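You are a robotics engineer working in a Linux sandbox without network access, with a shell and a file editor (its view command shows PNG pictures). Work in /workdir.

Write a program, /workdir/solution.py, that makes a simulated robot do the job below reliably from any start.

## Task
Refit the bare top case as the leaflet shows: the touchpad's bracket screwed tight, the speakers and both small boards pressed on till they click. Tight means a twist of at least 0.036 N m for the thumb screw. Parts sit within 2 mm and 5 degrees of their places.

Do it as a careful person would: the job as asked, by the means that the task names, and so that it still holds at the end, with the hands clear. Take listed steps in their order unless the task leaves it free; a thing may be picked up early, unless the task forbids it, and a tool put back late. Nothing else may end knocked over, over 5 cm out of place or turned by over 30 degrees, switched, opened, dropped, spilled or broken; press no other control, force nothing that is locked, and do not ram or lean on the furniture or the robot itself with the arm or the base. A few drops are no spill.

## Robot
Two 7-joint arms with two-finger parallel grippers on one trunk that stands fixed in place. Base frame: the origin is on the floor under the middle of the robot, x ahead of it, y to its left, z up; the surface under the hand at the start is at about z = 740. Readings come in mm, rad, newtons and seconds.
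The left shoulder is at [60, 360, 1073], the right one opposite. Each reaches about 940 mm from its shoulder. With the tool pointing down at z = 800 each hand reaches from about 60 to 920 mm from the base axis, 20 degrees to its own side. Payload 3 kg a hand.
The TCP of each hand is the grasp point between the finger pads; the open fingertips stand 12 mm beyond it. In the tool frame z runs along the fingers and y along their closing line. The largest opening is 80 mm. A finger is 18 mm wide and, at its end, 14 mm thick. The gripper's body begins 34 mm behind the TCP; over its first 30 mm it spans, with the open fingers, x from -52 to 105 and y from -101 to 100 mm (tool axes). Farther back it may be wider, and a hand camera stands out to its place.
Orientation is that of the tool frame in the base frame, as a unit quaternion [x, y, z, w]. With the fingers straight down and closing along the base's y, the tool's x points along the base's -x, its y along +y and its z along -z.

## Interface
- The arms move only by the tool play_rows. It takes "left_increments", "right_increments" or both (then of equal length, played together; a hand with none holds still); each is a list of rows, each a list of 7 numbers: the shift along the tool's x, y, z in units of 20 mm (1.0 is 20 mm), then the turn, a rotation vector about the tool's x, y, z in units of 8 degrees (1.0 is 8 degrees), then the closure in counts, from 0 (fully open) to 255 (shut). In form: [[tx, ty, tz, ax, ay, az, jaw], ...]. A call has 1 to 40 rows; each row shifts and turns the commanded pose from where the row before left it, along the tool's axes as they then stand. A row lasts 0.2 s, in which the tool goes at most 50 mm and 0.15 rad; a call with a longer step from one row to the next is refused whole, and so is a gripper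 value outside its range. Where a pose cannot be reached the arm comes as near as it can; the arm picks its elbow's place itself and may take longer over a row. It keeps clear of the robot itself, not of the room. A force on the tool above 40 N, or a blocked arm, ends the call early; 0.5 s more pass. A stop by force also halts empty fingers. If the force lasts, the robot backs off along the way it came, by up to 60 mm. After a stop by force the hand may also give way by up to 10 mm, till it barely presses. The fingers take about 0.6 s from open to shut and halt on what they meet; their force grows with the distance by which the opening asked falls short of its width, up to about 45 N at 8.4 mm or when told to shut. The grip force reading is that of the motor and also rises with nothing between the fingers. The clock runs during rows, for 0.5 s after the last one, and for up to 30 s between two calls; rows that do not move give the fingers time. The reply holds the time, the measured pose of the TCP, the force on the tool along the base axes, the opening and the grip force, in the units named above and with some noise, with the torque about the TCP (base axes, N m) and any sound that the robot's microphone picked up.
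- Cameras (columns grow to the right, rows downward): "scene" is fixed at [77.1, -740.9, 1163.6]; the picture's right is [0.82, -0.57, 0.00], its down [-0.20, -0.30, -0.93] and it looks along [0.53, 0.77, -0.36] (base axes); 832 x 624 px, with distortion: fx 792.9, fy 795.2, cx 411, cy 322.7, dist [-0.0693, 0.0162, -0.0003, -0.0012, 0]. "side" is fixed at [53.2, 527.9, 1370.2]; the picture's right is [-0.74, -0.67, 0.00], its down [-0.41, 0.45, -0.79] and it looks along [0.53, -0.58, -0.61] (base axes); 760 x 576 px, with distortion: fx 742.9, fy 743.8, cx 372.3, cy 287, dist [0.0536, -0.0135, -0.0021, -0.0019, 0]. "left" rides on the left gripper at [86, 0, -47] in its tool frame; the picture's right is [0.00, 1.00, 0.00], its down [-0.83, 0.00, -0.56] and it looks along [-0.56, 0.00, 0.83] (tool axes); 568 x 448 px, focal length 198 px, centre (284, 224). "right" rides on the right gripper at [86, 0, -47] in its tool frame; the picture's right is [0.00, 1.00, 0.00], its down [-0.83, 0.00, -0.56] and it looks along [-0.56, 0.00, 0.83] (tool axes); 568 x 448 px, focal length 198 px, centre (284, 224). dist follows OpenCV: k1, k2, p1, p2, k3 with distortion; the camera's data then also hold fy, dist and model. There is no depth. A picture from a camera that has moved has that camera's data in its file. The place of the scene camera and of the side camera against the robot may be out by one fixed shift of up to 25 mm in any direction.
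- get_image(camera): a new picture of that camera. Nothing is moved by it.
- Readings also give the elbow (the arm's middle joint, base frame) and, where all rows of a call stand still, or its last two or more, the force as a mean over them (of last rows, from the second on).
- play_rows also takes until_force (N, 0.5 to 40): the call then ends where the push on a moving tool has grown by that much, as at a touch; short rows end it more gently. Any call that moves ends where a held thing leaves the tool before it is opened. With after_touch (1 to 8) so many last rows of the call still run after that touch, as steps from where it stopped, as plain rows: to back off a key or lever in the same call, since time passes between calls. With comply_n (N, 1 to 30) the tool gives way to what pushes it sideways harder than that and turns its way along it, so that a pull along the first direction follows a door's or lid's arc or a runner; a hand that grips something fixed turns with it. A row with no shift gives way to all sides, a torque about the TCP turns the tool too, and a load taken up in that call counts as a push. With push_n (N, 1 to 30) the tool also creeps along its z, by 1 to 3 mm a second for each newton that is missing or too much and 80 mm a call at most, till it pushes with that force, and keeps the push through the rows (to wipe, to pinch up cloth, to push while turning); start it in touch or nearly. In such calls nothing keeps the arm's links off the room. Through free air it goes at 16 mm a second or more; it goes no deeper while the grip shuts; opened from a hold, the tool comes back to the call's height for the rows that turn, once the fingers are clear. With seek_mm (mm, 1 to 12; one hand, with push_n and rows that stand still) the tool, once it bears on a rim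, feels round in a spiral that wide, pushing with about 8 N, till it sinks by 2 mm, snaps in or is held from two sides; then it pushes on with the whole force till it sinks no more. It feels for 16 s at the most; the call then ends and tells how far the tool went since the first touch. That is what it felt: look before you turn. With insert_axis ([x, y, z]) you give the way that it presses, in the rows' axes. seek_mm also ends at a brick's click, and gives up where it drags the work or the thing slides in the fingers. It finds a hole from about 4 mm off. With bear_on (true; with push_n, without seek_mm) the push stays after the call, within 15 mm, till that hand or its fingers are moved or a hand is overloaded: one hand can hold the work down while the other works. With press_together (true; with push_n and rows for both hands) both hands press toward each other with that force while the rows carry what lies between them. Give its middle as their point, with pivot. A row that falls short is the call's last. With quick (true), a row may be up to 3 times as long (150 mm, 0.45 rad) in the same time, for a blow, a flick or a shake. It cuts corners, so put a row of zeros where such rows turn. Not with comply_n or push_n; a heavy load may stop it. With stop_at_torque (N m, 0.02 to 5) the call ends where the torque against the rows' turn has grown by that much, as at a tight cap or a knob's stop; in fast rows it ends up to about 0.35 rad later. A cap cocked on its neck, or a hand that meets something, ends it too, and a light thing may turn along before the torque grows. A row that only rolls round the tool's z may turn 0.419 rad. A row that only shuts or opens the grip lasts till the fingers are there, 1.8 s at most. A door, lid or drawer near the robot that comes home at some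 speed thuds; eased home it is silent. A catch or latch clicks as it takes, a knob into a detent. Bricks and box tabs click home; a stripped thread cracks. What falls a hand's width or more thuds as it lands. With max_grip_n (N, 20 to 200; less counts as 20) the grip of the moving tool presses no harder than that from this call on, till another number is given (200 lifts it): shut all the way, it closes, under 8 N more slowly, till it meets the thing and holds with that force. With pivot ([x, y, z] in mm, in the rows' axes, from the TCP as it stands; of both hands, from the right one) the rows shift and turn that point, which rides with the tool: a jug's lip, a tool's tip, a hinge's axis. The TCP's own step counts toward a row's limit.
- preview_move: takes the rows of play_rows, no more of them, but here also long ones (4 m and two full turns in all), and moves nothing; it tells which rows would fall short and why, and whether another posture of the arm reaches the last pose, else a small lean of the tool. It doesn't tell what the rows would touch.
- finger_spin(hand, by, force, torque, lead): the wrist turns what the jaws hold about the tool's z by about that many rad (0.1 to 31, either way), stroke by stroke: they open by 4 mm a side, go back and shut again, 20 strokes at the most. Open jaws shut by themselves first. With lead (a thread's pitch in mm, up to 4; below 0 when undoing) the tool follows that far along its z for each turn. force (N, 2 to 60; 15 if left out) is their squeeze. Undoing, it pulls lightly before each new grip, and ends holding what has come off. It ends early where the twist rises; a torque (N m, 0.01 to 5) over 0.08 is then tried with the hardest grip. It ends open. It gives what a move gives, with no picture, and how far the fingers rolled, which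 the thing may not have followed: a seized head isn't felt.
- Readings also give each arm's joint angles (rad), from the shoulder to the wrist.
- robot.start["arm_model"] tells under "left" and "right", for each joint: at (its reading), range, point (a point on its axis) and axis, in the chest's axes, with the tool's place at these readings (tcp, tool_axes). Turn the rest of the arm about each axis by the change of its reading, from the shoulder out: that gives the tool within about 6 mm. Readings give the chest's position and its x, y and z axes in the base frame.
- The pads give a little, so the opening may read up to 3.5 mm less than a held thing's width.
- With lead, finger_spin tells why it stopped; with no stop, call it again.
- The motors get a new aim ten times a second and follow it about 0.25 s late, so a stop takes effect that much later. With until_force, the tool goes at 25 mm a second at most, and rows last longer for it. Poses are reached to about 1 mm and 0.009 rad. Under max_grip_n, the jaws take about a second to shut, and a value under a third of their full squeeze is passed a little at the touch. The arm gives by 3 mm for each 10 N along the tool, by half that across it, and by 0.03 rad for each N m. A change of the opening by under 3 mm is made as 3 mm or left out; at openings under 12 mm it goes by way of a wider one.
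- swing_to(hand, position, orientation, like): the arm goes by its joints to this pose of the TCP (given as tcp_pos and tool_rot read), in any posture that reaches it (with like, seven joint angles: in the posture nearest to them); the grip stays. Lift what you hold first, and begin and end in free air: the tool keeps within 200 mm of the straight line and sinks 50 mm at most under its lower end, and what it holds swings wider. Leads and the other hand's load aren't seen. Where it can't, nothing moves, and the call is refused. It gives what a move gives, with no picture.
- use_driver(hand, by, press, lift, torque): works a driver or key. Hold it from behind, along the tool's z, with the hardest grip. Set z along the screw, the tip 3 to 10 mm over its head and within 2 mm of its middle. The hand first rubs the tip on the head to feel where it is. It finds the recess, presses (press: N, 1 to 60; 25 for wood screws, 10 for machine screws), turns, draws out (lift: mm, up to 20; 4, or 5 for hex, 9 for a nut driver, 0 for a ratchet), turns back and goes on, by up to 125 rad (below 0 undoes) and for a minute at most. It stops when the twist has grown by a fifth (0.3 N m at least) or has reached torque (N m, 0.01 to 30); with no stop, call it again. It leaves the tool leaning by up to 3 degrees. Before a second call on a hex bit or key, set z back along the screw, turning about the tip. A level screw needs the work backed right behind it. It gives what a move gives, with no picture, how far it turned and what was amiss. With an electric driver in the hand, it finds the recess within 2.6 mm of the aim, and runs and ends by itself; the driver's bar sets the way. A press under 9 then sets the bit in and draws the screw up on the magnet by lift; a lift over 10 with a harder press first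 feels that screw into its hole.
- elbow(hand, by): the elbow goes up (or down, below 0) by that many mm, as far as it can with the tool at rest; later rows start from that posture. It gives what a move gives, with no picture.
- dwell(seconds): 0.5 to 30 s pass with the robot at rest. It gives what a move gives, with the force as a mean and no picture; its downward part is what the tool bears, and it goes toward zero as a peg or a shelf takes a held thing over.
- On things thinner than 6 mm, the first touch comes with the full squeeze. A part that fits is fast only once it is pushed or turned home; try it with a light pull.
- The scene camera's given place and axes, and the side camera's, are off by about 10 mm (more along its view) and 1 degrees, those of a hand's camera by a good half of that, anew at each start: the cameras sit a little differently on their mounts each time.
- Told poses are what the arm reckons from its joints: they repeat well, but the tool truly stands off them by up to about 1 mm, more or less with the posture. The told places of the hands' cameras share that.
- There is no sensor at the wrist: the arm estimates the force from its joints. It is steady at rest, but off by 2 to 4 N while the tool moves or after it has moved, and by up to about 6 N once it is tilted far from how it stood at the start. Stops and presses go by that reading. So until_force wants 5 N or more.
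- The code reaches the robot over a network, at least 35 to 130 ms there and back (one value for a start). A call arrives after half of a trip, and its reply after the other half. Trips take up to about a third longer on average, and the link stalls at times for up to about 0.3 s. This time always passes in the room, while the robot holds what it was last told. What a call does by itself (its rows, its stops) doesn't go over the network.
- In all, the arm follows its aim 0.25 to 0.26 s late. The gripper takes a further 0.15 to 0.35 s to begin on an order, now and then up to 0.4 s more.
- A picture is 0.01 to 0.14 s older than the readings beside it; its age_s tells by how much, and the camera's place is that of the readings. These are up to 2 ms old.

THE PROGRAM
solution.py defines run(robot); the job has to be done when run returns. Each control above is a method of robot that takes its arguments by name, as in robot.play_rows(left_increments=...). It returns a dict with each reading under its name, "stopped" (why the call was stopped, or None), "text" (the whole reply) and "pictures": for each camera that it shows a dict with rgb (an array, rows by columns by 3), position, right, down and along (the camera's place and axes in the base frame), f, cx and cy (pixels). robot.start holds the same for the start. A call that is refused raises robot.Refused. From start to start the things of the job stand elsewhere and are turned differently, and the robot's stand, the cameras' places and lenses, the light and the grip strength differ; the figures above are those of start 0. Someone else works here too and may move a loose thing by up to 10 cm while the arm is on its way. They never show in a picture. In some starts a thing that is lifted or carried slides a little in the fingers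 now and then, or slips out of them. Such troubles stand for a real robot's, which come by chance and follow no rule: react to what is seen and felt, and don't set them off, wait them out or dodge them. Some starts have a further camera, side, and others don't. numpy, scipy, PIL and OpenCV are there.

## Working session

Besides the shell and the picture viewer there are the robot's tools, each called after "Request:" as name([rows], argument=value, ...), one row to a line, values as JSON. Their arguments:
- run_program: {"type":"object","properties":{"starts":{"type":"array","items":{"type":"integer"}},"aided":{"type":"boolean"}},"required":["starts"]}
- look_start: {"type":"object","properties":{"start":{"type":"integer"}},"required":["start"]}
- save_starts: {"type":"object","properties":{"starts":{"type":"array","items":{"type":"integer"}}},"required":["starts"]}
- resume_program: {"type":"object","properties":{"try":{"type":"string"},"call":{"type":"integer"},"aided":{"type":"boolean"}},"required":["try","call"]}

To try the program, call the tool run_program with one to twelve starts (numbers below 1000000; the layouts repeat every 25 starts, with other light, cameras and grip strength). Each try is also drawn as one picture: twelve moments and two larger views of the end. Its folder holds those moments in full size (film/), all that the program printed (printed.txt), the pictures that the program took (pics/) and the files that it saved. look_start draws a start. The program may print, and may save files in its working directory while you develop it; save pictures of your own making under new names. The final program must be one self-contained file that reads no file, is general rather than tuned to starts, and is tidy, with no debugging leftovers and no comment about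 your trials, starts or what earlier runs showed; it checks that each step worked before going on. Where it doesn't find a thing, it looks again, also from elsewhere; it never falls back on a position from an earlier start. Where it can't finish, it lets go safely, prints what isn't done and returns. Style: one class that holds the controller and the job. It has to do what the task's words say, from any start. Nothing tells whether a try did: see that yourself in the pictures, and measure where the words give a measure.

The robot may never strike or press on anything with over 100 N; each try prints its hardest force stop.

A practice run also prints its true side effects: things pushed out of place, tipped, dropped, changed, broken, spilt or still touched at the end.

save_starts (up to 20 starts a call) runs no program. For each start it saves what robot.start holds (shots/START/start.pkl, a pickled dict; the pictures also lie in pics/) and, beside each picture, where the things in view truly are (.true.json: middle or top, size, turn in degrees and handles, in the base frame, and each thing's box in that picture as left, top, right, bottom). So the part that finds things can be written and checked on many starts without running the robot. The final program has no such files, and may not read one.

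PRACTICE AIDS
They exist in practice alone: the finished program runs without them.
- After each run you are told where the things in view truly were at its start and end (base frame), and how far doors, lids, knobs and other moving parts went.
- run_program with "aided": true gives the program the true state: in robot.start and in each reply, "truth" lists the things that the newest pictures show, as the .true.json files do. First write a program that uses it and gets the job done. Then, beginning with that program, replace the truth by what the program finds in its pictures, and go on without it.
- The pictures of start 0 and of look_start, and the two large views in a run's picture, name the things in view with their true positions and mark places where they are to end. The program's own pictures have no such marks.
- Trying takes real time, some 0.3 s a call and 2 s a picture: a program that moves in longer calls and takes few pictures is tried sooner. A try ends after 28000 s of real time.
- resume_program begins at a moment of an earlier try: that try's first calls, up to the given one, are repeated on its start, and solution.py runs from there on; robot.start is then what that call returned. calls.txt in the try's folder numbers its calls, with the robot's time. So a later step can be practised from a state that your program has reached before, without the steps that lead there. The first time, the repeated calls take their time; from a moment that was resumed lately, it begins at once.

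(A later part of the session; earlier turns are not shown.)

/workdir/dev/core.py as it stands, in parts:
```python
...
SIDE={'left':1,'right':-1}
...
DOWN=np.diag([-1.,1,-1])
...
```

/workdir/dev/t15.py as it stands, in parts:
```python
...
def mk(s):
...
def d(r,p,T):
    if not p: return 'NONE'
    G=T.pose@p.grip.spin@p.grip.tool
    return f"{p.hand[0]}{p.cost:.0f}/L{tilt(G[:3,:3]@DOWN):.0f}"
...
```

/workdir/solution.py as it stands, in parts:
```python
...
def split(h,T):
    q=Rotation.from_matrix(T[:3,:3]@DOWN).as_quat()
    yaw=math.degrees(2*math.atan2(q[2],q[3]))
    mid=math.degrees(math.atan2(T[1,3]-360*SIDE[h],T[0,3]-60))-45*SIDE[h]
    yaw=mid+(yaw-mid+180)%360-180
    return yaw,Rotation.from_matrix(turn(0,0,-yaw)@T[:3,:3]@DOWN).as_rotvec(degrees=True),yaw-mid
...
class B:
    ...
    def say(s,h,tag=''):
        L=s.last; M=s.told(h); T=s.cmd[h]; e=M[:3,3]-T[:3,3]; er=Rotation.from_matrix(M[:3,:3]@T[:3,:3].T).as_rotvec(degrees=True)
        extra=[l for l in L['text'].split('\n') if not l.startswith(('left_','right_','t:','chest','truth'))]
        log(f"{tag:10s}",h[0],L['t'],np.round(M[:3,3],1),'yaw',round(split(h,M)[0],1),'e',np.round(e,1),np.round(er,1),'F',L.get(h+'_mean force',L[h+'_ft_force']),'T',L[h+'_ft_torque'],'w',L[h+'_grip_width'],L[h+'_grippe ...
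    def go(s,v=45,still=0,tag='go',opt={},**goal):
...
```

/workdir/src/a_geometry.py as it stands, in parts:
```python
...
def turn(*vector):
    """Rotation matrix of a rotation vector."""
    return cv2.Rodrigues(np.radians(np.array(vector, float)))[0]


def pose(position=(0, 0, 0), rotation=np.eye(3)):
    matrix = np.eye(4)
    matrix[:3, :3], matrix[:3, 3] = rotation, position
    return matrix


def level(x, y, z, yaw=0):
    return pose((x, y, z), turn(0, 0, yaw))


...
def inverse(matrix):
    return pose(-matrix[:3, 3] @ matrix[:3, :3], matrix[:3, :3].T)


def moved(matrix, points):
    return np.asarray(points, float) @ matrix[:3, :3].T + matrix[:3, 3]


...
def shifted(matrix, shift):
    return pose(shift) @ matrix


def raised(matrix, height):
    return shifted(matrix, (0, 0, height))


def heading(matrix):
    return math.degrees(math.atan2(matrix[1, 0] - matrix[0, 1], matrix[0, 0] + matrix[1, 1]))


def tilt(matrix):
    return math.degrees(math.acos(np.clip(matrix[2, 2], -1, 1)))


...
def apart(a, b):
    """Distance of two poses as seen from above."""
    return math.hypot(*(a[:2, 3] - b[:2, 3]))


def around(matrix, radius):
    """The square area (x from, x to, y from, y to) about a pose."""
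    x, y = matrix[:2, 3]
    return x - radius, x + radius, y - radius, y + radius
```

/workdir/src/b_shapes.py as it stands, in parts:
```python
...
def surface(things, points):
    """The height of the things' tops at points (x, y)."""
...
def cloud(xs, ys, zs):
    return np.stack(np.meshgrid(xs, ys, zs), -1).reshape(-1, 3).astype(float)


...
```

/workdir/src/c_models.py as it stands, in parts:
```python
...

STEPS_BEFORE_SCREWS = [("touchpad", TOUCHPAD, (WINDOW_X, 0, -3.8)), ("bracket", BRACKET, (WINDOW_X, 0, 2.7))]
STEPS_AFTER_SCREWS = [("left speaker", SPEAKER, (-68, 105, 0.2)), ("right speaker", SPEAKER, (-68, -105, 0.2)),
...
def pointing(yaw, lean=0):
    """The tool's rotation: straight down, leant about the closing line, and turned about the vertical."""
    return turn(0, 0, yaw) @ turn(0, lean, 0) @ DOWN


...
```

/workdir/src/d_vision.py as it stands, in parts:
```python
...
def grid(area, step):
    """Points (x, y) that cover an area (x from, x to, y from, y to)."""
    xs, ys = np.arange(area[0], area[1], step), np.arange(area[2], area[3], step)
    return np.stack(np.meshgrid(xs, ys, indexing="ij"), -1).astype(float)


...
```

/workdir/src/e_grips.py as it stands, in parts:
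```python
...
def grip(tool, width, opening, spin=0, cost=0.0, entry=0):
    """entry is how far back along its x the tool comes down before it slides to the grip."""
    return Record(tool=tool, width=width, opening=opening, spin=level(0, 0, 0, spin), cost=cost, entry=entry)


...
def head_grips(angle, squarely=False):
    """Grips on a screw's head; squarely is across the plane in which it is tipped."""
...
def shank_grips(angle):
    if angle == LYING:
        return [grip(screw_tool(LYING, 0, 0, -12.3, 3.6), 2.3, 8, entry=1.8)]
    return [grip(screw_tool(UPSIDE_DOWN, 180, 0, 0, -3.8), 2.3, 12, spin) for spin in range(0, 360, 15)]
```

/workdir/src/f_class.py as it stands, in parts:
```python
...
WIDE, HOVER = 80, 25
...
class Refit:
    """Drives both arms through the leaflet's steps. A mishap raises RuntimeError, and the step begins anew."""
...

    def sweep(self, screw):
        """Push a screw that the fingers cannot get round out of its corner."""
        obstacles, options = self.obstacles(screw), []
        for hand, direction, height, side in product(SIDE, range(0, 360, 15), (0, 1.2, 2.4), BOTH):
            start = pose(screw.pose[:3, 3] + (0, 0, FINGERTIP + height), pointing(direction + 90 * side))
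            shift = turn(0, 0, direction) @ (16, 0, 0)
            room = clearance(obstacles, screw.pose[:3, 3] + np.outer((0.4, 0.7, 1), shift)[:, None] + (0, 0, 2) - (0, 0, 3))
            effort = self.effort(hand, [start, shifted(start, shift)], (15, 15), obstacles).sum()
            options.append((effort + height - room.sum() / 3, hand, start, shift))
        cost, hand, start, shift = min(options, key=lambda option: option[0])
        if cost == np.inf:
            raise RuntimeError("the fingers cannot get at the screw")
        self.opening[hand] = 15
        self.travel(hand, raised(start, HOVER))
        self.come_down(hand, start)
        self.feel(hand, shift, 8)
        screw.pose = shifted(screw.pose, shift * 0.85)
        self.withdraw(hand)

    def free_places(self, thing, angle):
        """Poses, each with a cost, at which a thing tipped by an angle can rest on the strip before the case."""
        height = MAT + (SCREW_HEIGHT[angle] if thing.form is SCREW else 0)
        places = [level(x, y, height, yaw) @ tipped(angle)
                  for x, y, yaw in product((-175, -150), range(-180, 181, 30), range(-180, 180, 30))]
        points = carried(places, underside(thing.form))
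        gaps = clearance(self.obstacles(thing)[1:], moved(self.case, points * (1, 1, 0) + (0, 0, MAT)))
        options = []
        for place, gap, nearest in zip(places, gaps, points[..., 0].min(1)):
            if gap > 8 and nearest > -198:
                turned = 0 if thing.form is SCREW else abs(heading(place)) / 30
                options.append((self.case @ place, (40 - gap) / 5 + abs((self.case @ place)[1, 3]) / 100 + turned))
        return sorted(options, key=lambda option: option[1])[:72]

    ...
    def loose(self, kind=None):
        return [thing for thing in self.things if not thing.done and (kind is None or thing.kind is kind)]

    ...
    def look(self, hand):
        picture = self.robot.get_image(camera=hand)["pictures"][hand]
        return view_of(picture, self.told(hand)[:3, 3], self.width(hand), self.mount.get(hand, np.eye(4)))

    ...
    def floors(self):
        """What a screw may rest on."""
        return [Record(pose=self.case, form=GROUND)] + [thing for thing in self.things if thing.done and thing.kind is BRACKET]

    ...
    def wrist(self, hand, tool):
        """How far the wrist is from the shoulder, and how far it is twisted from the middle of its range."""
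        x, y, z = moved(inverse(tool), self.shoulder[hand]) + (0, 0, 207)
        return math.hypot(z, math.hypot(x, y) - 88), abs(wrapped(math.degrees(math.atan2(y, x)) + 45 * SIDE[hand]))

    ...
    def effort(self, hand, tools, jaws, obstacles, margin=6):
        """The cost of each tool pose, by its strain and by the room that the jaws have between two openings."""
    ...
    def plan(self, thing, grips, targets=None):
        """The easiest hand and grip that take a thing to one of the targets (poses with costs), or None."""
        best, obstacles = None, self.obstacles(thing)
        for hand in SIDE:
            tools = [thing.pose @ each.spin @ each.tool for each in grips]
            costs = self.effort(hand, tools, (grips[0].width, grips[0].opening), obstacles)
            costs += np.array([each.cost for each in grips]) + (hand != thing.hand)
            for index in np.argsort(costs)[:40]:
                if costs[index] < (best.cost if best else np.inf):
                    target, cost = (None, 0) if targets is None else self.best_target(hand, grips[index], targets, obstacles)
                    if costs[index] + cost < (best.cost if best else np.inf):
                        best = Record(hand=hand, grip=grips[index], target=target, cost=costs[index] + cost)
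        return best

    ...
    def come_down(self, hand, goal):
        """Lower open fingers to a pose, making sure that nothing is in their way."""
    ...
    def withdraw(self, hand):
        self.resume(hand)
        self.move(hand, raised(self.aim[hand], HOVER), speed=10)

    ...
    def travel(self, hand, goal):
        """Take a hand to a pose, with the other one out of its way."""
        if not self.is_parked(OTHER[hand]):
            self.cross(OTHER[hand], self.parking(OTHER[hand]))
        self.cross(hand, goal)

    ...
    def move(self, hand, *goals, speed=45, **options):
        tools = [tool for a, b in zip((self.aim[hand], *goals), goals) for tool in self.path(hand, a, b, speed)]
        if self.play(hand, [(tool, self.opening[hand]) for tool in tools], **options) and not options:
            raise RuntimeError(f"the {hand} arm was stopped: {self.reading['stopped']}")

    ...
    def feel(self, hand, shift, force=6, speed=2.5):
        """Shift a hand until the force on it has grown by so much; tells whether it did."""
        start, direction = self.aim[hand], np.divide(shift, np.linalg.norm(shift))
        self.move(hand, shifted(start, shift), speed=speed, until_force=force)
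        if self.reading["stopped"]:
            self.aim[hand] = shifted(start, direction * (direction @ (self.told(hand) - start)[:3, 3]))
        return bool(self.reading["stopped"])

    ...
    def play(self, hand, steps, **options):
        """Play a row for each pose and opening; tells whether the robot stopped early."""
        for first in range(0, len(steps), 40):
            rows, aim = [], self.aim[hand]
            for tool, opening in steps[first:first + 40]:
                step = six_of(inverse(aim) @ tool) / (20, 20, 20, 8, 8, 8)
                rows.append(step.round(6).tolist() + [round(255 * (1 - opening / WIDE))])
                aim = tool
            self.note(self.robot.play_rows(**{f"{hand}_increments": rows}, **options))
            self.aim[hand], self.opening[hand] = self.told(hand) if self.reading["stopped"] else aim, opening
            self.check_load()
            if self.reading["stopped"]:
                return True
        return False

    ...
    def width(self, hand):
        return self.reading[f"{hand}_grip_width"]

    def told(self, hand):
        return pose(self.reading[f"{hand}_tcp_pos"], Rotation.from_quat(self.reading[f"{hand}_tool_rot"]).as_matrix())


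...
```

```bash
cd /workdir && python - <<'E'
p='src/f_class.py'; s=open(p).read()
a=s.index("    def sweep(self"); b=s.index("    def free_places")
s=s[:a]+'''    def sweep(self, screw):
        """Push a screw that no grip reaches to a more open or a nearer place."""
        obstacles, middle, options = self.obstacles(screw), screw.pose[:3, 3], []
        ground, tools = surface(self.floors(), middle[:2]), pushers()
        for hand, direction in product(SIDE, range(0, 360, 15)):
            frame = level(*middle, direction)
            starts = frame @ tools
            costs = self.effort(hand, starts, (0, 0), obstacles)
            for distance in (15, 30, 45):
                shift = distance * frame[:3, 0]
                if surface(obstacles, moved(frame, cloud(range(3, distance), (-3, 3), [0]))[:, :2]).max() > ground + 1:
                    break
                costs = np.maximum(costs, self.effort(hand, shifted(starts, shift), (0, 0), obstacles))
                uneven = np.abs(surface(obstacles, grid(around(shifted(frame, shift * 0.8), 24), 2)) - ground) > 1
                stretch, _ = self.wrist(hand, pose(middle + shift, pointing(0)))
                merit = distance / 30 + 20 * uneven.mean() + max(0, stretch - 690) / 4
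                total = costs + merit + tools[:, 2, 3] / 3 + np.abs(tools[:, 1, 3]) / 5
                options.append((total.min(), hand, starts[total.argmin()], shift))
        cost, hand, start, shift = min(options, key=lambda option: option[0], default=[np.inf] * 4)
        if cost == np.inf:
            raise RuntimeError("the fingers cannot get at the screw")
        self.opening[hand] = 0
        self.travel(hand, raised(start, HOVER))
        self.come_down(hand, start)
        self.feel(hand, shift, 10)
        screw.pose = shifted(screw.pose, shift * 0.8)
        self.move(hand, shifted(self.aim[hand], -4 * shift / np.linalg.norm(shift)), speed=4)
        self.withdraw(hand)

'''+s[b:]
open(p,'w').write(s)
p='src/e_grips.py'; s=open(p).read()
s=s.rstrip('\n')+'''


def pushers():
    """Poses of the shut fingers that push a screw's head at the origin along x."""
    tools = []
    for (yaw, lean), aside, height in product([(90, 0), (270, 0), *product((0, 180), LEANS)], (0, -7, 7), (-3, -1, 1, 2.5)):
        points = cloud((-9, 9), (-14, 14), np.arange(FINGERTIP, 0, -1)) @ pointing(yaw, lean).T
        lift = height - points[:, 2].min()
        tools.append(pose((-8.5 - points[points[:, 2] + lift < 5.5, 0].max(), aside, lift), pointing(yaw, lean)))
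    return np.array(tools)


'''
open(p,'w').write(s)
E
cd dev; cat > t18.py <<'E'
from t15 import *
def sc(r,x,y): return min(r.loose(THUMB_SCREW),key=lambda t:apart(t.pose,r.case@level(x,y,0)))
class Stop(Exception): pass
for s,x,y in((4,99,-398),(18,-76,-115),(1,-65,33)):
  for yaw in (0,60,120):
    r=mk(s); T=sc(r,x,y); T.pose=pose(T.pose[:3,3],turn(0,0,yaw)@T.pose[:3,:3])
    r.travel=lambda h,g: print('   ',h,(inverse(r.case)@g)[:3,3]-(0,0,25),round(r.yaw(h,g)),round(tilt(g[:3,:3]@DOWN)),end=' ')
    r.come_down=r.move=r.withdraw=lambda *a,**k:0
    r.feel=lambda h,sh,f: print(sh,end=' ')
    for k in range(4):
        p=r.plan(T,shank_grips(90)) or r.plan(T,head_grips(90),r.free_places(T,90))
        if p: print(s,yaw,'plan',d(r,p,T),p.grip.width); break
        t0=time.time(); r.sweep(T); print(round(time.time()-t0),'s')
E
python t18.py
```

```text
    right [  82.34 -409.71    8.83] 15 8 [14.49  3.88  0.  ] 1 sTraceback (most recent call last):
  File "/workdir/dev/t18.py", line 13, in <module>
    t0=time.time(); r.sweep(T); print(round(time.time()-t0),'s')
                    ~~~~~~~^^^
  File "<string>", line 227, in sweep
RuntimeError: the fingers cannot get at the screw
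```

```bash
cd /workdir && python - <<'E'
p='src/f_class.py'; s=open(p).read()
s=s.replace('''                if surface(obstacles, moved(frame, cloud(range(3, distance), (-3, 3), [0]))[:, :2]).max() > ground + 1:
                    break
''','''                lane = moved(frame, cloud(range(3, distance), (-3, 3), [0]))[:, :2]
                before, after = (max(0, self.wrist(hand, pose(at, pointing(0)))[0] - 690) for at in (middle, middle + shift))
                if surface(obstacles, lane).max() > ground + 1 or after > before:
                    break
''')
s=s.replace('''                stretch, _ = self.wrist(hand, pose(middle + shift, pointing(0)))
                merit = distance / 30 + 20 * uneven.mean() + max(0, stretch - 690) / 4
                total = costs + merit + tools[:, 2, 3] / 3 + np.abs(tools[:, 1, 3]) / 5
''','''                total = costs + distance / 30 + 20 * uneven.mean() + after / 4 + tools[:, 2, 3] / 3 + np.abs(tools[:, 1, 3]) / 5
''')
open(p,'w').write(s)
p='src/e_grips.py'; s=open(p).read()
s=s.replace("(0, -7, 7), (-3, -1, 1, 2.5)","range(-10, 11, 5), (-3, -1, 1, 2.5)")
open(p,'w').write(s)
E
cd dev; python t18.py
```

```text
    right [ 114.83 -408.      4.54] 0 20 [-45.   0.   0.] 1 s
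4 0 plan r9/L0 10
    right [ 114.83 -408.      4.54] 0 20 [-45.   0.   0.] 1 s
4 60 plan r11/L0 10
    right [ 114.83 -408.      4.54] 0 20 [-45.   0.   0.] 1 s
4 120 plan r11/L0 10
    left [ -95.49 -126.25   19.7 ] -60 0 [25.98 15.    0.  ] 9 s
18 0 plan r3/L0 2.3
    left [ -95.49 -126.25   19.7 ] -60 0 [25.98 15.    0.  ] 9 s
18 60 plan r3/L0 2.3
    left [ -95.49 -126.25   19.7 ] -60 0 [25.98 15.    0.  ] 9 s
18 120 plan l4/L0 2.3
    right [-66.25  34.25  17.08] 135 10 [ 21.21 -21.21   0.  ] 8 s
1 0 plan r5/L0 10
    right [-66.25  34.25  17.08] 135 10 [ 21.21 -21.21   0.  ] 8 s
1 60 plan l5/L0 10
    right [-66.25  34.25  17.08] 135 10 [ 21.21 -21.21   0.  ] 7 s
1 120 plan r5/L0 10
```

```bash
cd /workdir && python - <<'E'
p='src/e_grips.py'; s=open(p).read()
s=s.replace("lift = height - points[:, 2].min()","lift = height - points[::len(points) // 4, 2].max() if 0 else 0")
a=s.index("def pushers")
s=s[:a]+'''def pushers():
    """Poses of the shut fingers that push a screw's head at the origin along x."""
    tools = []
    for (yaw, lean), aside, height in product([(90, 0), (270, 0), *product((0, 180), LEANS)], range(-10, 11, 5), (-3, -1, 1, 2.5)):
        rotation = pointing(yaw, lean)
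        edge = max(cloud((-9, 9), (-14, 14), [FINGERTIP]) @ rotation.T, key=lambda corner: corner[0])
        overhang = max(0, rotation[0, 2] / rotation[2, 2] * (5 - height))
        tools.append(pose((-8.5 - overhang - edge[0], aside, height - edge[2]), rotation))
    return np.array(tools)


'''
open(p,'w').write(s)
E
cd dev; python t18.py; python t15.py 0 1 4 16 18 19 22
```

```text
    right [ 114.66 -408.      4.54] 0 20 [-45.   0.   0.] 1 s
4 0 plan r9/L0 10
    right [ 114.66 -408.      4.54] 0 20 [-45.   0.   0.] 1 s
4 60 plan r11/L0 10
    right [ 114.66 -408.      4.54] 0 20 [-45.   0.   0.] 1 s
4 120 plan r11/L0 10
    left [ -95.49 -126.25   19.7 ] -60 0 [25.98 15.    0.  ] 9 s
18 0 plan r3/L0 2.3
    left [ -95.49 -126.25   19.7 ] -60 0 [25.98 15.    0.  ] 9 s
18 60 plan r3/L0 2.3
    left [ -95.49 -126.25   19.7 ] -60 0 [25.98 15.    0.  ] 9 s
18 120 plan l4/L0 2.3
    left [-76.08  44.08  17.08] -45 10 [ 21.21 -21.21   0.  ] 8 s
1 0 plan r5/L0 10
    left [-76.08  44.08  17.08] -45 10 [ 21.21 -21.21   0.  ] 8 s
1 60 plan l5/L0 10
    left [-76.08  44.08  17.08] -45 10 [ 21.21 -21.21   0.  ] 7 s
1 120 plan r5/L0 10
0 Ar2/L0 Ar3/L0 Al2/L0 to:l2/L0 br:r3/L0 S:l3/L0 S:l4/L0 S:r3/L0 S:r4/L0 lef:r3/L0 rig:l3/L0 pow:r2/L0 por:r2/L0 sup:r1/L0 3
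1 ANONE Ar3/L0 to:r2/L0 br:l3/L0 S:Hr3/L0>l3/L0 S:l4/L0 S:r3/L0 S:r4/L0 lef:l3/L0 rig:l3/L0 pow:r2/L0 por:r2/L0 sup:r1/L0 1
4 to:l1/L0 br:l4/L0 S:l3/L0 S:r4/L0 S:r3/L0 S:ANONE>Hl3/L0>r4/L0 lef:l3/L0 rig:r6/L0 pow:r9/L15 por:r2/L0 sup:>r2/L0>>r2/L0>>r2/L0>FAIL 1
16 to:l7/L10 br:l3/L0 S:l3/L0 S:l4/L0 S:Ar13/L20>l3/L0 S:Ar14/L30>l4/L0 lef:l4/L0 rig:l3/L0 pow:>r1/L0>l2/L0 por:r2/L0 sup:l11/L15 1
18 to:l2/L0 br:l3/L0 S:l3/L0 S:ANONE>Hl3/L0>l4/L0 S:Ar4/L0>Ur10/L0>r3/L0 S:r4/L0 lef:l3/L0 rig:r3/L0 pow:r2/L0 por:r2/L0 sup:r1/L0 2
19 to:l5/L10 br:l3/L0 S:l3/L0 S:l4/L0 S:Ar10/L20>l3/L0 S:r5/L0 lef:l4/L0 rig:l3/L0 pow:l17/L30 por:r4/L0 sup:l7/L8 1
22 to:l9/L20 br:l3/L0 S:l3/L0 S:l4/L0 S:Hr1/L0>r3/L0 S:r4/L0 lef:l3/L0 rig:l3/L0 pow:r6/L8 por:r2/L0 sup:r7/L8 0
```

```bash
cd /workdir && python - <<'E'
p='src/f_class.py'; s=open(p).read()
s=s.replace("for index in np.argsort(costs)[:40]:","for index in np.argsort(costs)[:3000 // len(targets or [None])]:")
open(p,'w').write(s)
E
cd dev; python t15.py $(seq 0 24)
cat > harness.py <<'E'


# ================================================================ development harness
import pickle as _pk, time as _time, traceback as _tb, inspect as _insp
np.set_printoptions(suppress=True, linewidth=200, precision=2)
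_LOG = open(globals().get('_LOGNAME', 'log.txt'), 'w', buffering=1)
_KN = {id(TOUCHPAD): 'touchpad', id(BRACKET): 'bracket', id(SPEAKER): 'speaker', id(POWER_BOARD): 'power', id(PORT_BOARD): 'port', id(BAR): 'bar', id(THUMB_SCREW): 'screw'}
_FN = {id(k.form): _KN[id(k)] for k in (TOUCHPAD, BRACKET, SPEAKER, POWER_BOARD, PORT_BOARD, BAR, THUMB_SCREW)}
_FN.update({id(CASE): 'CASE', id(SCREW_HEAD): 'HEAD', id(LEAFLET): 'LEAFLET'})
_S = Record(depth=0, job=None, quiet=0)
def _log(*a): print('%6.1f' % (_S.job.reading['t'] if _S.job else 0), ' ' * _S.depth + ' '.join(map(str, a)), file=_LOG)
def _fmt(x):
    if isinstance(x, np.ndarray) and x.shape == (4, 4):
        c = _S.job.case if _S.job and _S.job.case is not None and x[2, 3] > 500 and x is not _S.job.case else np.eye(4)
        T = inverse(c) @ x
        if tilt(T) > 100 and x[2, 3] > 759: T = pose(T[:3, 3], T[:3, :3] @ DOWN)
        return '<%.1f %.1f %.1f y%.1f t%.1f>' % (*T[:3, 3], heading(T), tilt(T))
    if isinstance(x, np.ndarray): return str(x) if x.size < 8 else 'arr'
    if isinstance(x, float): return '%.2f' % x
    if isinstance(x, Record):
        if hasattr(x, 'kind'): return _KN[id(x.kind)] + (_fmt(x.pose) if x.pose is not None else '?')
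        if id(x) in _KN: return _KN[id(x)]
        if id(x) in _FN: return _FN[id(x)]
        if hasattr(x, 'grip'): return 'plan(%s c%.1f w%s %s)' % (x.hand, x.cost, x.grip.width, _fmt(x.target))
        return '.'
    if isinstance(x, (list, tuple)): return '[%s]' % (' '.join(map(_fmt, x)) if len(x) < 4 else len(x))
    return 'f' if callable(x) else str(x)
def _wrap(name, f, method=True, quiet=False, enter=True):
    def g(*a, **k):
        if _S.quiet: return f(*a, **k)
        head = name + ' ' + ' '.join(_fmt(x) for x in a[method:])
        if enter: _log(head)
        _S.depth += 1; _S.quiet += quiet; t0 = _time.process_time()
        try: r = f(*a, **k)
        except Exception as e:
            _S.depth -= 1; _S.quiet -= quiet; _log(name, '!!', repr(e)); raise
        _S.depth -= 1; _S.quiet -= quiet; dt = _time.process_time() - t0
        if r is not None or not enter: _log(name if enter else head, '->', _fmt(r), '(%.0fs)' % dt if quiet and dt > 2 else '')
        return r
    return g
for _n in 'persist install press_home fasten run_down tighten make_room set_aside hand_over sweep find_case survey find_leaflet examine recognise confirm head_height refit_case refit_grip pick come_down lift line_up set_down put_down release settle push'.split():
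    if hasattr(Refit, _n): setattr(Refit, _n, _wrap(_n, getattr(Refit, _n)))
for _n in 'plan screw_spots sits height_over'.split():
    if hasattr(Refit, _n): setattr(Refit, _n, _wrap(_n, getattr(Refit, _n), quiet=True, enter=False))
for _n in 'fit fit_part find_part fit_screw calibrate'.split():
    globals()[_n] = _wrap(_n, globals()[_n], False, True, False)

class _Proxy:
    def __init__(self, robot):
        self.r, self.start, self.Refused, self.n = robot, robot.start, robot.Refused, 0
        self.f = open('rec.pkl', 'wb') if not hasattr(robot, 'replay') else None
        self.save('start', {}, robot.start)
    def save(self, name, k, r):
        if self.f:
            r = dict(r)
            if 'pictures' in r: r['pictures'] = {c: {**p, 'rgb': cv2.imencode('.png', np.asarray(p['rgb']))[1] if c in SIDE and name in ('get_image', 'start') else None} for c, p in r['pictures'].items()}
            _pk.dump((name, k, r), self.f); self.f.flush()
    def __getattr__(self, name):
        def call(**k):
            self.n += 1
            try: r = getattr(self.r, name)(**k)
            except self.Refused as e:
                self.save(name, k, {'refused': str(e)}); _log('#%d' % self.n, name, 'REFUSED', e); raise
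            self.save(name, k, r)
            if name == 'get_image': _log('#%d' % self.n, 'image', k['camera'])
            else:
                h = k.get('hand') or ('left' if 'left_increments' in k else 'right')
                T = pose(r[h + '_tcp_pos'], Rotation.from_quat(r[h + '_tool_rot']).as_matrix()); c = _S.job.case
                T = pose((T if c is None else inverse(c) @ T)[:3, 3], T[:3, :3] @ DOWN)
                extra = [l for l in r['text'].split('\n') if l.startswith(('heard', 'stopped', 'note')) or name != 'play_rows' and ':' in l and not l.startswith(('left', 'right', 't:', 'chest'))]
                extra = ' | '.join(extra).replace("the force on the tool changed by as much as was asked; the commanded pose now lies on the row's line, as far along as the tool got", 'FORCE')
                _log('#%d' % self.n, h[0], len(k.get(h + '_increments', [])) or name, '<%.1f %.1f %.1f y%.1f t%.1f>' % (*T[:3, 3], heading(T), tilt(T)), 'w', r[h + '_grip_width'], 'F', r[h + '_ft_force'],
                     ' '.join('%s=%s' % (a, b) for a, b in k.items() if not a.endswith(('increments', 'axis', 'hand'))), extra[:400])
            return r
        return call

def run(robot):
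    _S.job = Refit(_Proxy(robot))
    try: _S.job.run()
    except Exception:
        _log(_tb.format_exc()); print(_tb.format_exc()[-700:])
    print('t', _S.job.reading['t'], 'clicks', _S.job.clicks, 'cpu', round(_time.process_time()))
E
cat > /workdir/build.sh <<'E'
#!/bin/bash
cd /workdir; cat src/[a-f]_*.py > solution.py
[ "$1" = dev ] && cat dev/harness.py >> solution.py
python -c "import ast;ast.parse(open('solution.py').read())" && wc -l solution.py
E
chmod +x /workdir/build.sh; /workdir/build.sh dev; tail -3 /workdir/src/a_geometry.py /workdir/src/d_vision.py | cat -A | cut -c1-80
```

```text
0 Ar2/L0 Ar3/L0 Al2/L0 to:l2/L0 br:r3/L0 S:l3/L0 S:l4/L0 S:r3/L0 S:r4/L0 lef:r3/L0 rig:l3/L0 pow:r2/L0 por:r2/L0 sup:r1/L0 3
1 ANONE Ar3/L0 to:r2/L0 br:l3/L0 S:Hr3/L0>l3/L0 S:l4/L0 S:r3/L0 S:r4/L0 lef:l3/L0 rig:l3/L0 pow:r2/L0 por:r2/L0 sup:r1/L0 1
2 to:l7/L15 br:l3/L0 S:l3/L0 S:l4/L0 S:r3/L0 S:r4/L0 lef:l3/L0 rig:l3/L0 pow:r6/L8 por:r2/L0 sup:r7/L8 0
3 to:l2/L0 br:l3/L0 S:l3/L0 S:r4/L0 S:r3/L0 S:r4/L0 lef:l3/L0 rig:r3/L0 pow:r2/L0 por:r2/L0 sup:r1/L0 0
4 to:l1/L0 br:l4/L0 S:l3/L0 S:r4/L0 S:r3/L0 S:ANONE>Hl3/L0>r4/L0 lef:l3/L0 rig:r6/L0 pow:r9/L15 por:r2/L0 sup:r13/L20 0
5 Ar1/L0 Ar2/L0 to:l1/L0 br:l3/L0 S:l3/L0 S:l4/L0 S:r3/L0 S:r4/L0 lef:l3/L0 rig:l3/L0 pow:r2/L0 por:r2/L0 sup:r1/L0 2
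6 to:l2/L0 br:l3/L0 S:l3/L0 S:l4/L0 S:r3/L0 S:r4/L0 lef:l3/L0 rig:l3/L0 pow:l4/L0 por:r2/L0 sup:l1/L0 0
7 to:l1/L0 br:l3/L0 S:l3/L0 S:l4/L0 S:l3/L0 S:r4/L0 lef:l4/L0 rig:l3/L0 pow:l2/L0 por:r2/L0 sup:l1/L0 0
8 to:l2/L0 br:l3/L0 S:l3/L0 S:Hl1/L0>l4/L0 S:r3/L0 S:Ar5/L0>Hr3/L0>r4/L0 lef:l3/L0 rig:r3/L0 pow:r2/L0 por:r2/L0 sup:r1/L0 1
9 Al2/L0 to:l1/L0 br:l3/L0 S:l3/L0 S:r7/L0 S:r3/L0 S:r4/L0 lef:l3/L0 rig:l3/L0 pow:l4/L0 por:r2/L0 sup:l1/L0 1
10 to:l2/L0 br:l3/L0 S:Ar5/L0>Hr3/L0>l3/L0 S:l4/L0 S:Ar8/L0>Hr3/L0>l3/L0 S:Hr8/L0>l4/L0 lef:l3/L0 rig:l3/L0 pow:l4/L0 por:r2/L0 sup:l1/L0 1
11 to:r4/L8 br:l3/L0 S:Hr1/L0>r3/L0 S:r4/L0 S:r3/L0 S:Ar5/L0>r4/L0 lef:r3/L0 rig:r3/L0 pow:r2/L0 por:r2/L0 sup:r1/L0 1
12 to:l2/L0 br:l3/L0 S:l3/L0 S:l4/L0 S:r3/L0 S:r4/L0 lef:l3/L0 rig:l3/L0 pow:r2/L0 por:r2/L0 sup:r1/L0 0
13 to:l1/L0 br:l3/L0 S:l3/L0 S:l4/L0 S:r3/L0 S:r4/L0 lef:r3/L0 rig:l3/L0 pow:r2/L0 por:r2/L0 sup:r1/L0 0
14 Ar1/L0 to:l1/L0 br:l3/L0 S:l3/L0 S:l4/L0 S:Ar5/L15>l3/L0 S:r4/L0 lef:l4/L0 rig:l3/L0 pow:l2/L0 por:r2/L0 sup:l1/L0 1
15 Al7/L0 to:l1/L0 br:l3/L0 S:Hl3/L0>l3/L0 S:l4/L0 S:r3/L0 S:r4/L0 lef:l4/L0 rig:l3/L0 pow:l5/L0 por:r2/L0 sup:l1/L0 0
16 to:l7/L10 br:l3/L0 S:l3/L0 S:l4/L0 S:Ar13/L20>l3/L0 S:Ar14/L30>l4/L0 lef:l4/L0 rig:l3/L0 pow:>r1/L0>l2/L0 por:r2/L0 sup:l11/L15 1
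17 to:l1/L0 br:l3/L0 S:l3/L0 S:l4/L0 S:Ar4/L0>l3/L0 S:r4/L0 lef:l4/L0 rig:l3/L0 pow:l2/L0 por:r2/L0 sup:l1/L0 1
18 to:l2/L0 br:l3/L0 S:l3/L0 S:ANONE>Hl3/L0>l4/L0 S:Ar4/L0>Ur10/L0>r3/L0 S:r4/L0 lef:l3/L0 rig:r3/L0 pow:r2/L0 por:r2/L0 sup:r1/L0 2
19 to:l5/L10 br:l3/L0 S:l3/L0 S:l4/L0 S:Ar10/L20>l3/L0 S:r5/L0 lef:l4/L0 rig:l3/L0 pow:l17/L30 por:r4/L0 sup:l7/L8 1
20 to:l1/L0 br:l3/L0 S:l3/L0 S:Ar7/L0>l4/L0 S:r3/L0 S:l4/L0 lef:l3/L0 rig:l3/L0 pow:l10/L20 por:r2/L0 sup:l4/L0 1
21 to:r1/L0 br:l3/L0 S:Ar4/L0>l3/L0 S:Hl1/L0>l4/L0 S:r3/L0 S:r4/L0 lef:r3/L0 rig:l3/L0 pow:r2/L0 por:r2/L0 sup:r1/L0 1
22 to:l9/L20 br:l3/L0 S:l3/L0 S:l4/L0 S:Hr1/L0>r3/L0 S:r4/L0 lef:l3/L0 rig:l3/L0 pow:r6/L8 por:r2/L0 sup:r7/L8 0
23 Ar3/L0 to:l2/L0 br:l3/L0 S:l3/L0 S:l4/L0 S:r3/L0 S:r4/L0 lef:r3/L0 rig:l3/L0 pow:r2/L0 por:r2/L0 sup:r1/L0 1
24 Ar3/L0 Al3/L0 to:r2/L0 br:r3/L0 S:r3/L0 S:r4/L0 S:r3/L0 S:r4/L0 lef:r3/L0 rig:l3/L0 pow:r2/L0 por:r2/L0 sup:r1/L0 2
1511 solution.pytail: option used in invalid context -- 3
```

Request:
run_program(starts=[13,12], aided=true)

```text
start 13: the program ran to its end; ended at 1289 s after 709 calls; force stops 1, the hardest at 40 N; side effects: none; picture: runs/014_start13/film.png
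truly, at the start (base frame, mm): touchpad middle [740.0, 189.0, 755.0], turned -64.0 degrees; steel bracket middle [580.0, 220.0, 760.0], turned -93.0 degrees; keyboard support bar middle [520.0, -305.0, 760.0], turned -88.0 degrees; thumb screw middle [473.0, -127.0, 754.0], turned 141.0 degrees; thumb screw middle [651.0, -416.0, 754.0], turned -167.0 degrees; thumb screw middle [480.0, -95.0, 754.0], turned -169.0 degrees; thumb screw middle [460.0, -344.0, 754.0], turned -25.0 degrees; speaker middle [490.0, 170.0, 761.0], turned -82.0 degrees; speaker middle [490.0, 270.0, 761.0], turned -96.0 degrees; power button board middle [615.0, -245.0, 760.0], turned -90.0 degrees; port board middle [615.0, -335.0, 760.0], turned -90.0 degrees; bare top case middle [625.0, -30.0, 754.0], turned -90.0 degrees; blue job board middle [590.0, -30.0, 766.0], turned -90.0 degrees; top case leaflet middle [914.0, -47.0, 873.0], turned -94.0 degrees; data lead middle [627.0, -600.0, 743.0]; test drive middle [715.0, 460.0, 794.0], turned -90.0 degrees
truly, at the end (base frame, mm): touchpad middle [576.0, -31.0, 756.0], turned -90.0 degrees; steel bracket middle [576.0, -31.0, 759.0], turned -90.0 degrees; keyboard support bar middle [671.0, -30.0, 757.0], turned -90.0 degrees; thumb screw middle [557.0, 24.0, 758.0], turned 40.0 degrees; thumb screw middle [557.0, -85.0, 758.0], turned 123.0 degrees; thumb screw middle [593.0, 24.0, 758.0], turned 133.0 degrees; thumb screw middle [593.0, -85.0, 758.0], turned -100.0 degrees; speaker middle [556.0, -135.0, 757.0], turned -90.0 degrees; speaker middle [556.0, 75.0, 757.0], turned -90.0 degrees; power button board middle [594.0, 75.0, 758.0], turned -90.0 degrees; port board middle [594.0, -135.0, 758.0], turned -90.0 degrees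; test drive middle [715.0, 460.0, 794.0], turned -90.0 degrees; data lead middle [627.0, -600.0, 743.0]; graphics card middle [733.0, 515.0, 775.0], turned 0.0 degrees; memory module middle [735.0, 567.0, 760.0], turned -90.0 degrees; memory module middle [735.0, 610.0, 760.0], turned -90.0 degrees
thumb screw 1: it has slid in the fingers
thumb screw 1: the fingers have missed it
support bar: it does not sit in its place
support bar: it does not sit in its place
support bar: no grip reaches the part
The top case is refitted.
t 1288.5 clicks 4 cpu 70

start 12: the program ran to its end; ended at 708 s after 434 calls; force stops 1, the hardest at 40 N; side effects: none; picture: runs/014_start12/film.png
truly, at the start (base frame, mm): touchpad middle [788.0, 155.0, 756.0], turned 107.0 degrees; steel bracket middle [630.0, 220.0, 760.0], turned -93.0 degrees; keyboard support bar middle [570.0, -305.0, 760.0], turned -88.0 degrees; thumb screw middle [593.0, -143.0, 758.0], turned -4.0 degrees; thumb screw middle [786.0, -211.0, 754.0], turned 151.0 degrees; thumb screw middle [682.0, -23.0, 759.0], turned -168.0 degrees; thumb screw middle [626.0, -395.0, 754.0], turned 177.0 degrees; speaker middle [540.0, 170.0, 761.0], turned -82.0 degrees; speaker middle [540.0, 270.0, 761.0], turned -96.0 degrees; power button board middle [665.0, -245.0, 760.0], turned -90.0 degrees; port board middle [665.0, -335.0, 760.0], turned -90.0 degrees; blue job board middle [640.0, -30.0, 766.0], turned -90.0 degrees; data lead middle [677.0, -600.0, 743.0]; bare top case middle [675.0, -30.0, 754.0], turned -90.0 degrees; data plug middle [811.0, -571.0, 745.0], turned -90.0 degrees; top case leaflet middle [965.0, -138.0, 873.0], turned -82.0 degrees
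truly, at the end (base frame, mm): touchpad middle [624.0, -29.0, 756.0], turned -90.0 degrees; steel bracket middle [625.0, -30.0, 759.0], turned -90.0 degrees; keyboard support bar middle [570.0, -305.0, 760.0], turned -88.0 degrees; thumb screw middle [593.0, -143.0, 758.0], turned -4.0 degrees; thumb screw middle [786.0, -211.0, 754.0], turned 151.0 degrees; thumb screw middle [499.0, 1.0, 753.0], turned -102.0 degrees; thumb screw middle [626.0, -395.0, 754.0], turned 177.0 degrees; speaker middle [540.0, 170.0, 761.0], turned -82.0 degrees; speaker middle [540.0, 270.0, 761.0], turned -96.0 degrees; power button board middle [665.0, -244.0, 761.0], turned -90.0 degrees; port board middle [665.0, -335.0, 760.0], turned -90.0 degrees; data lead middle [677.0, -600.0, 743.0]; test drive middle [765.0, 460.0, 794.0], turned -90.0 degrees; graphics card middle [783.0, 515.0, 775.0], turned 0.0 degrees
thumb screw 1: it has slid in the fingers
thumb screw 1: it has slid in the fingers
thumb screw 1: it has slid in the fingers
thumb screw 1: it has slid in the fingers
thumb screw 1: the fingers have missed it
thumb screw 1: it has slid in the fingers
thumb screw 1: it has slid in the fingers
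thumb screw 1: it has slid in the fingers
Not done: thumb screw 1, thumb screw 2, thumb screw 3, thumb screw 4, left speaker, right speaker, power button board, port board, support bar
t 708.0 clicks 0 cpu 47
```

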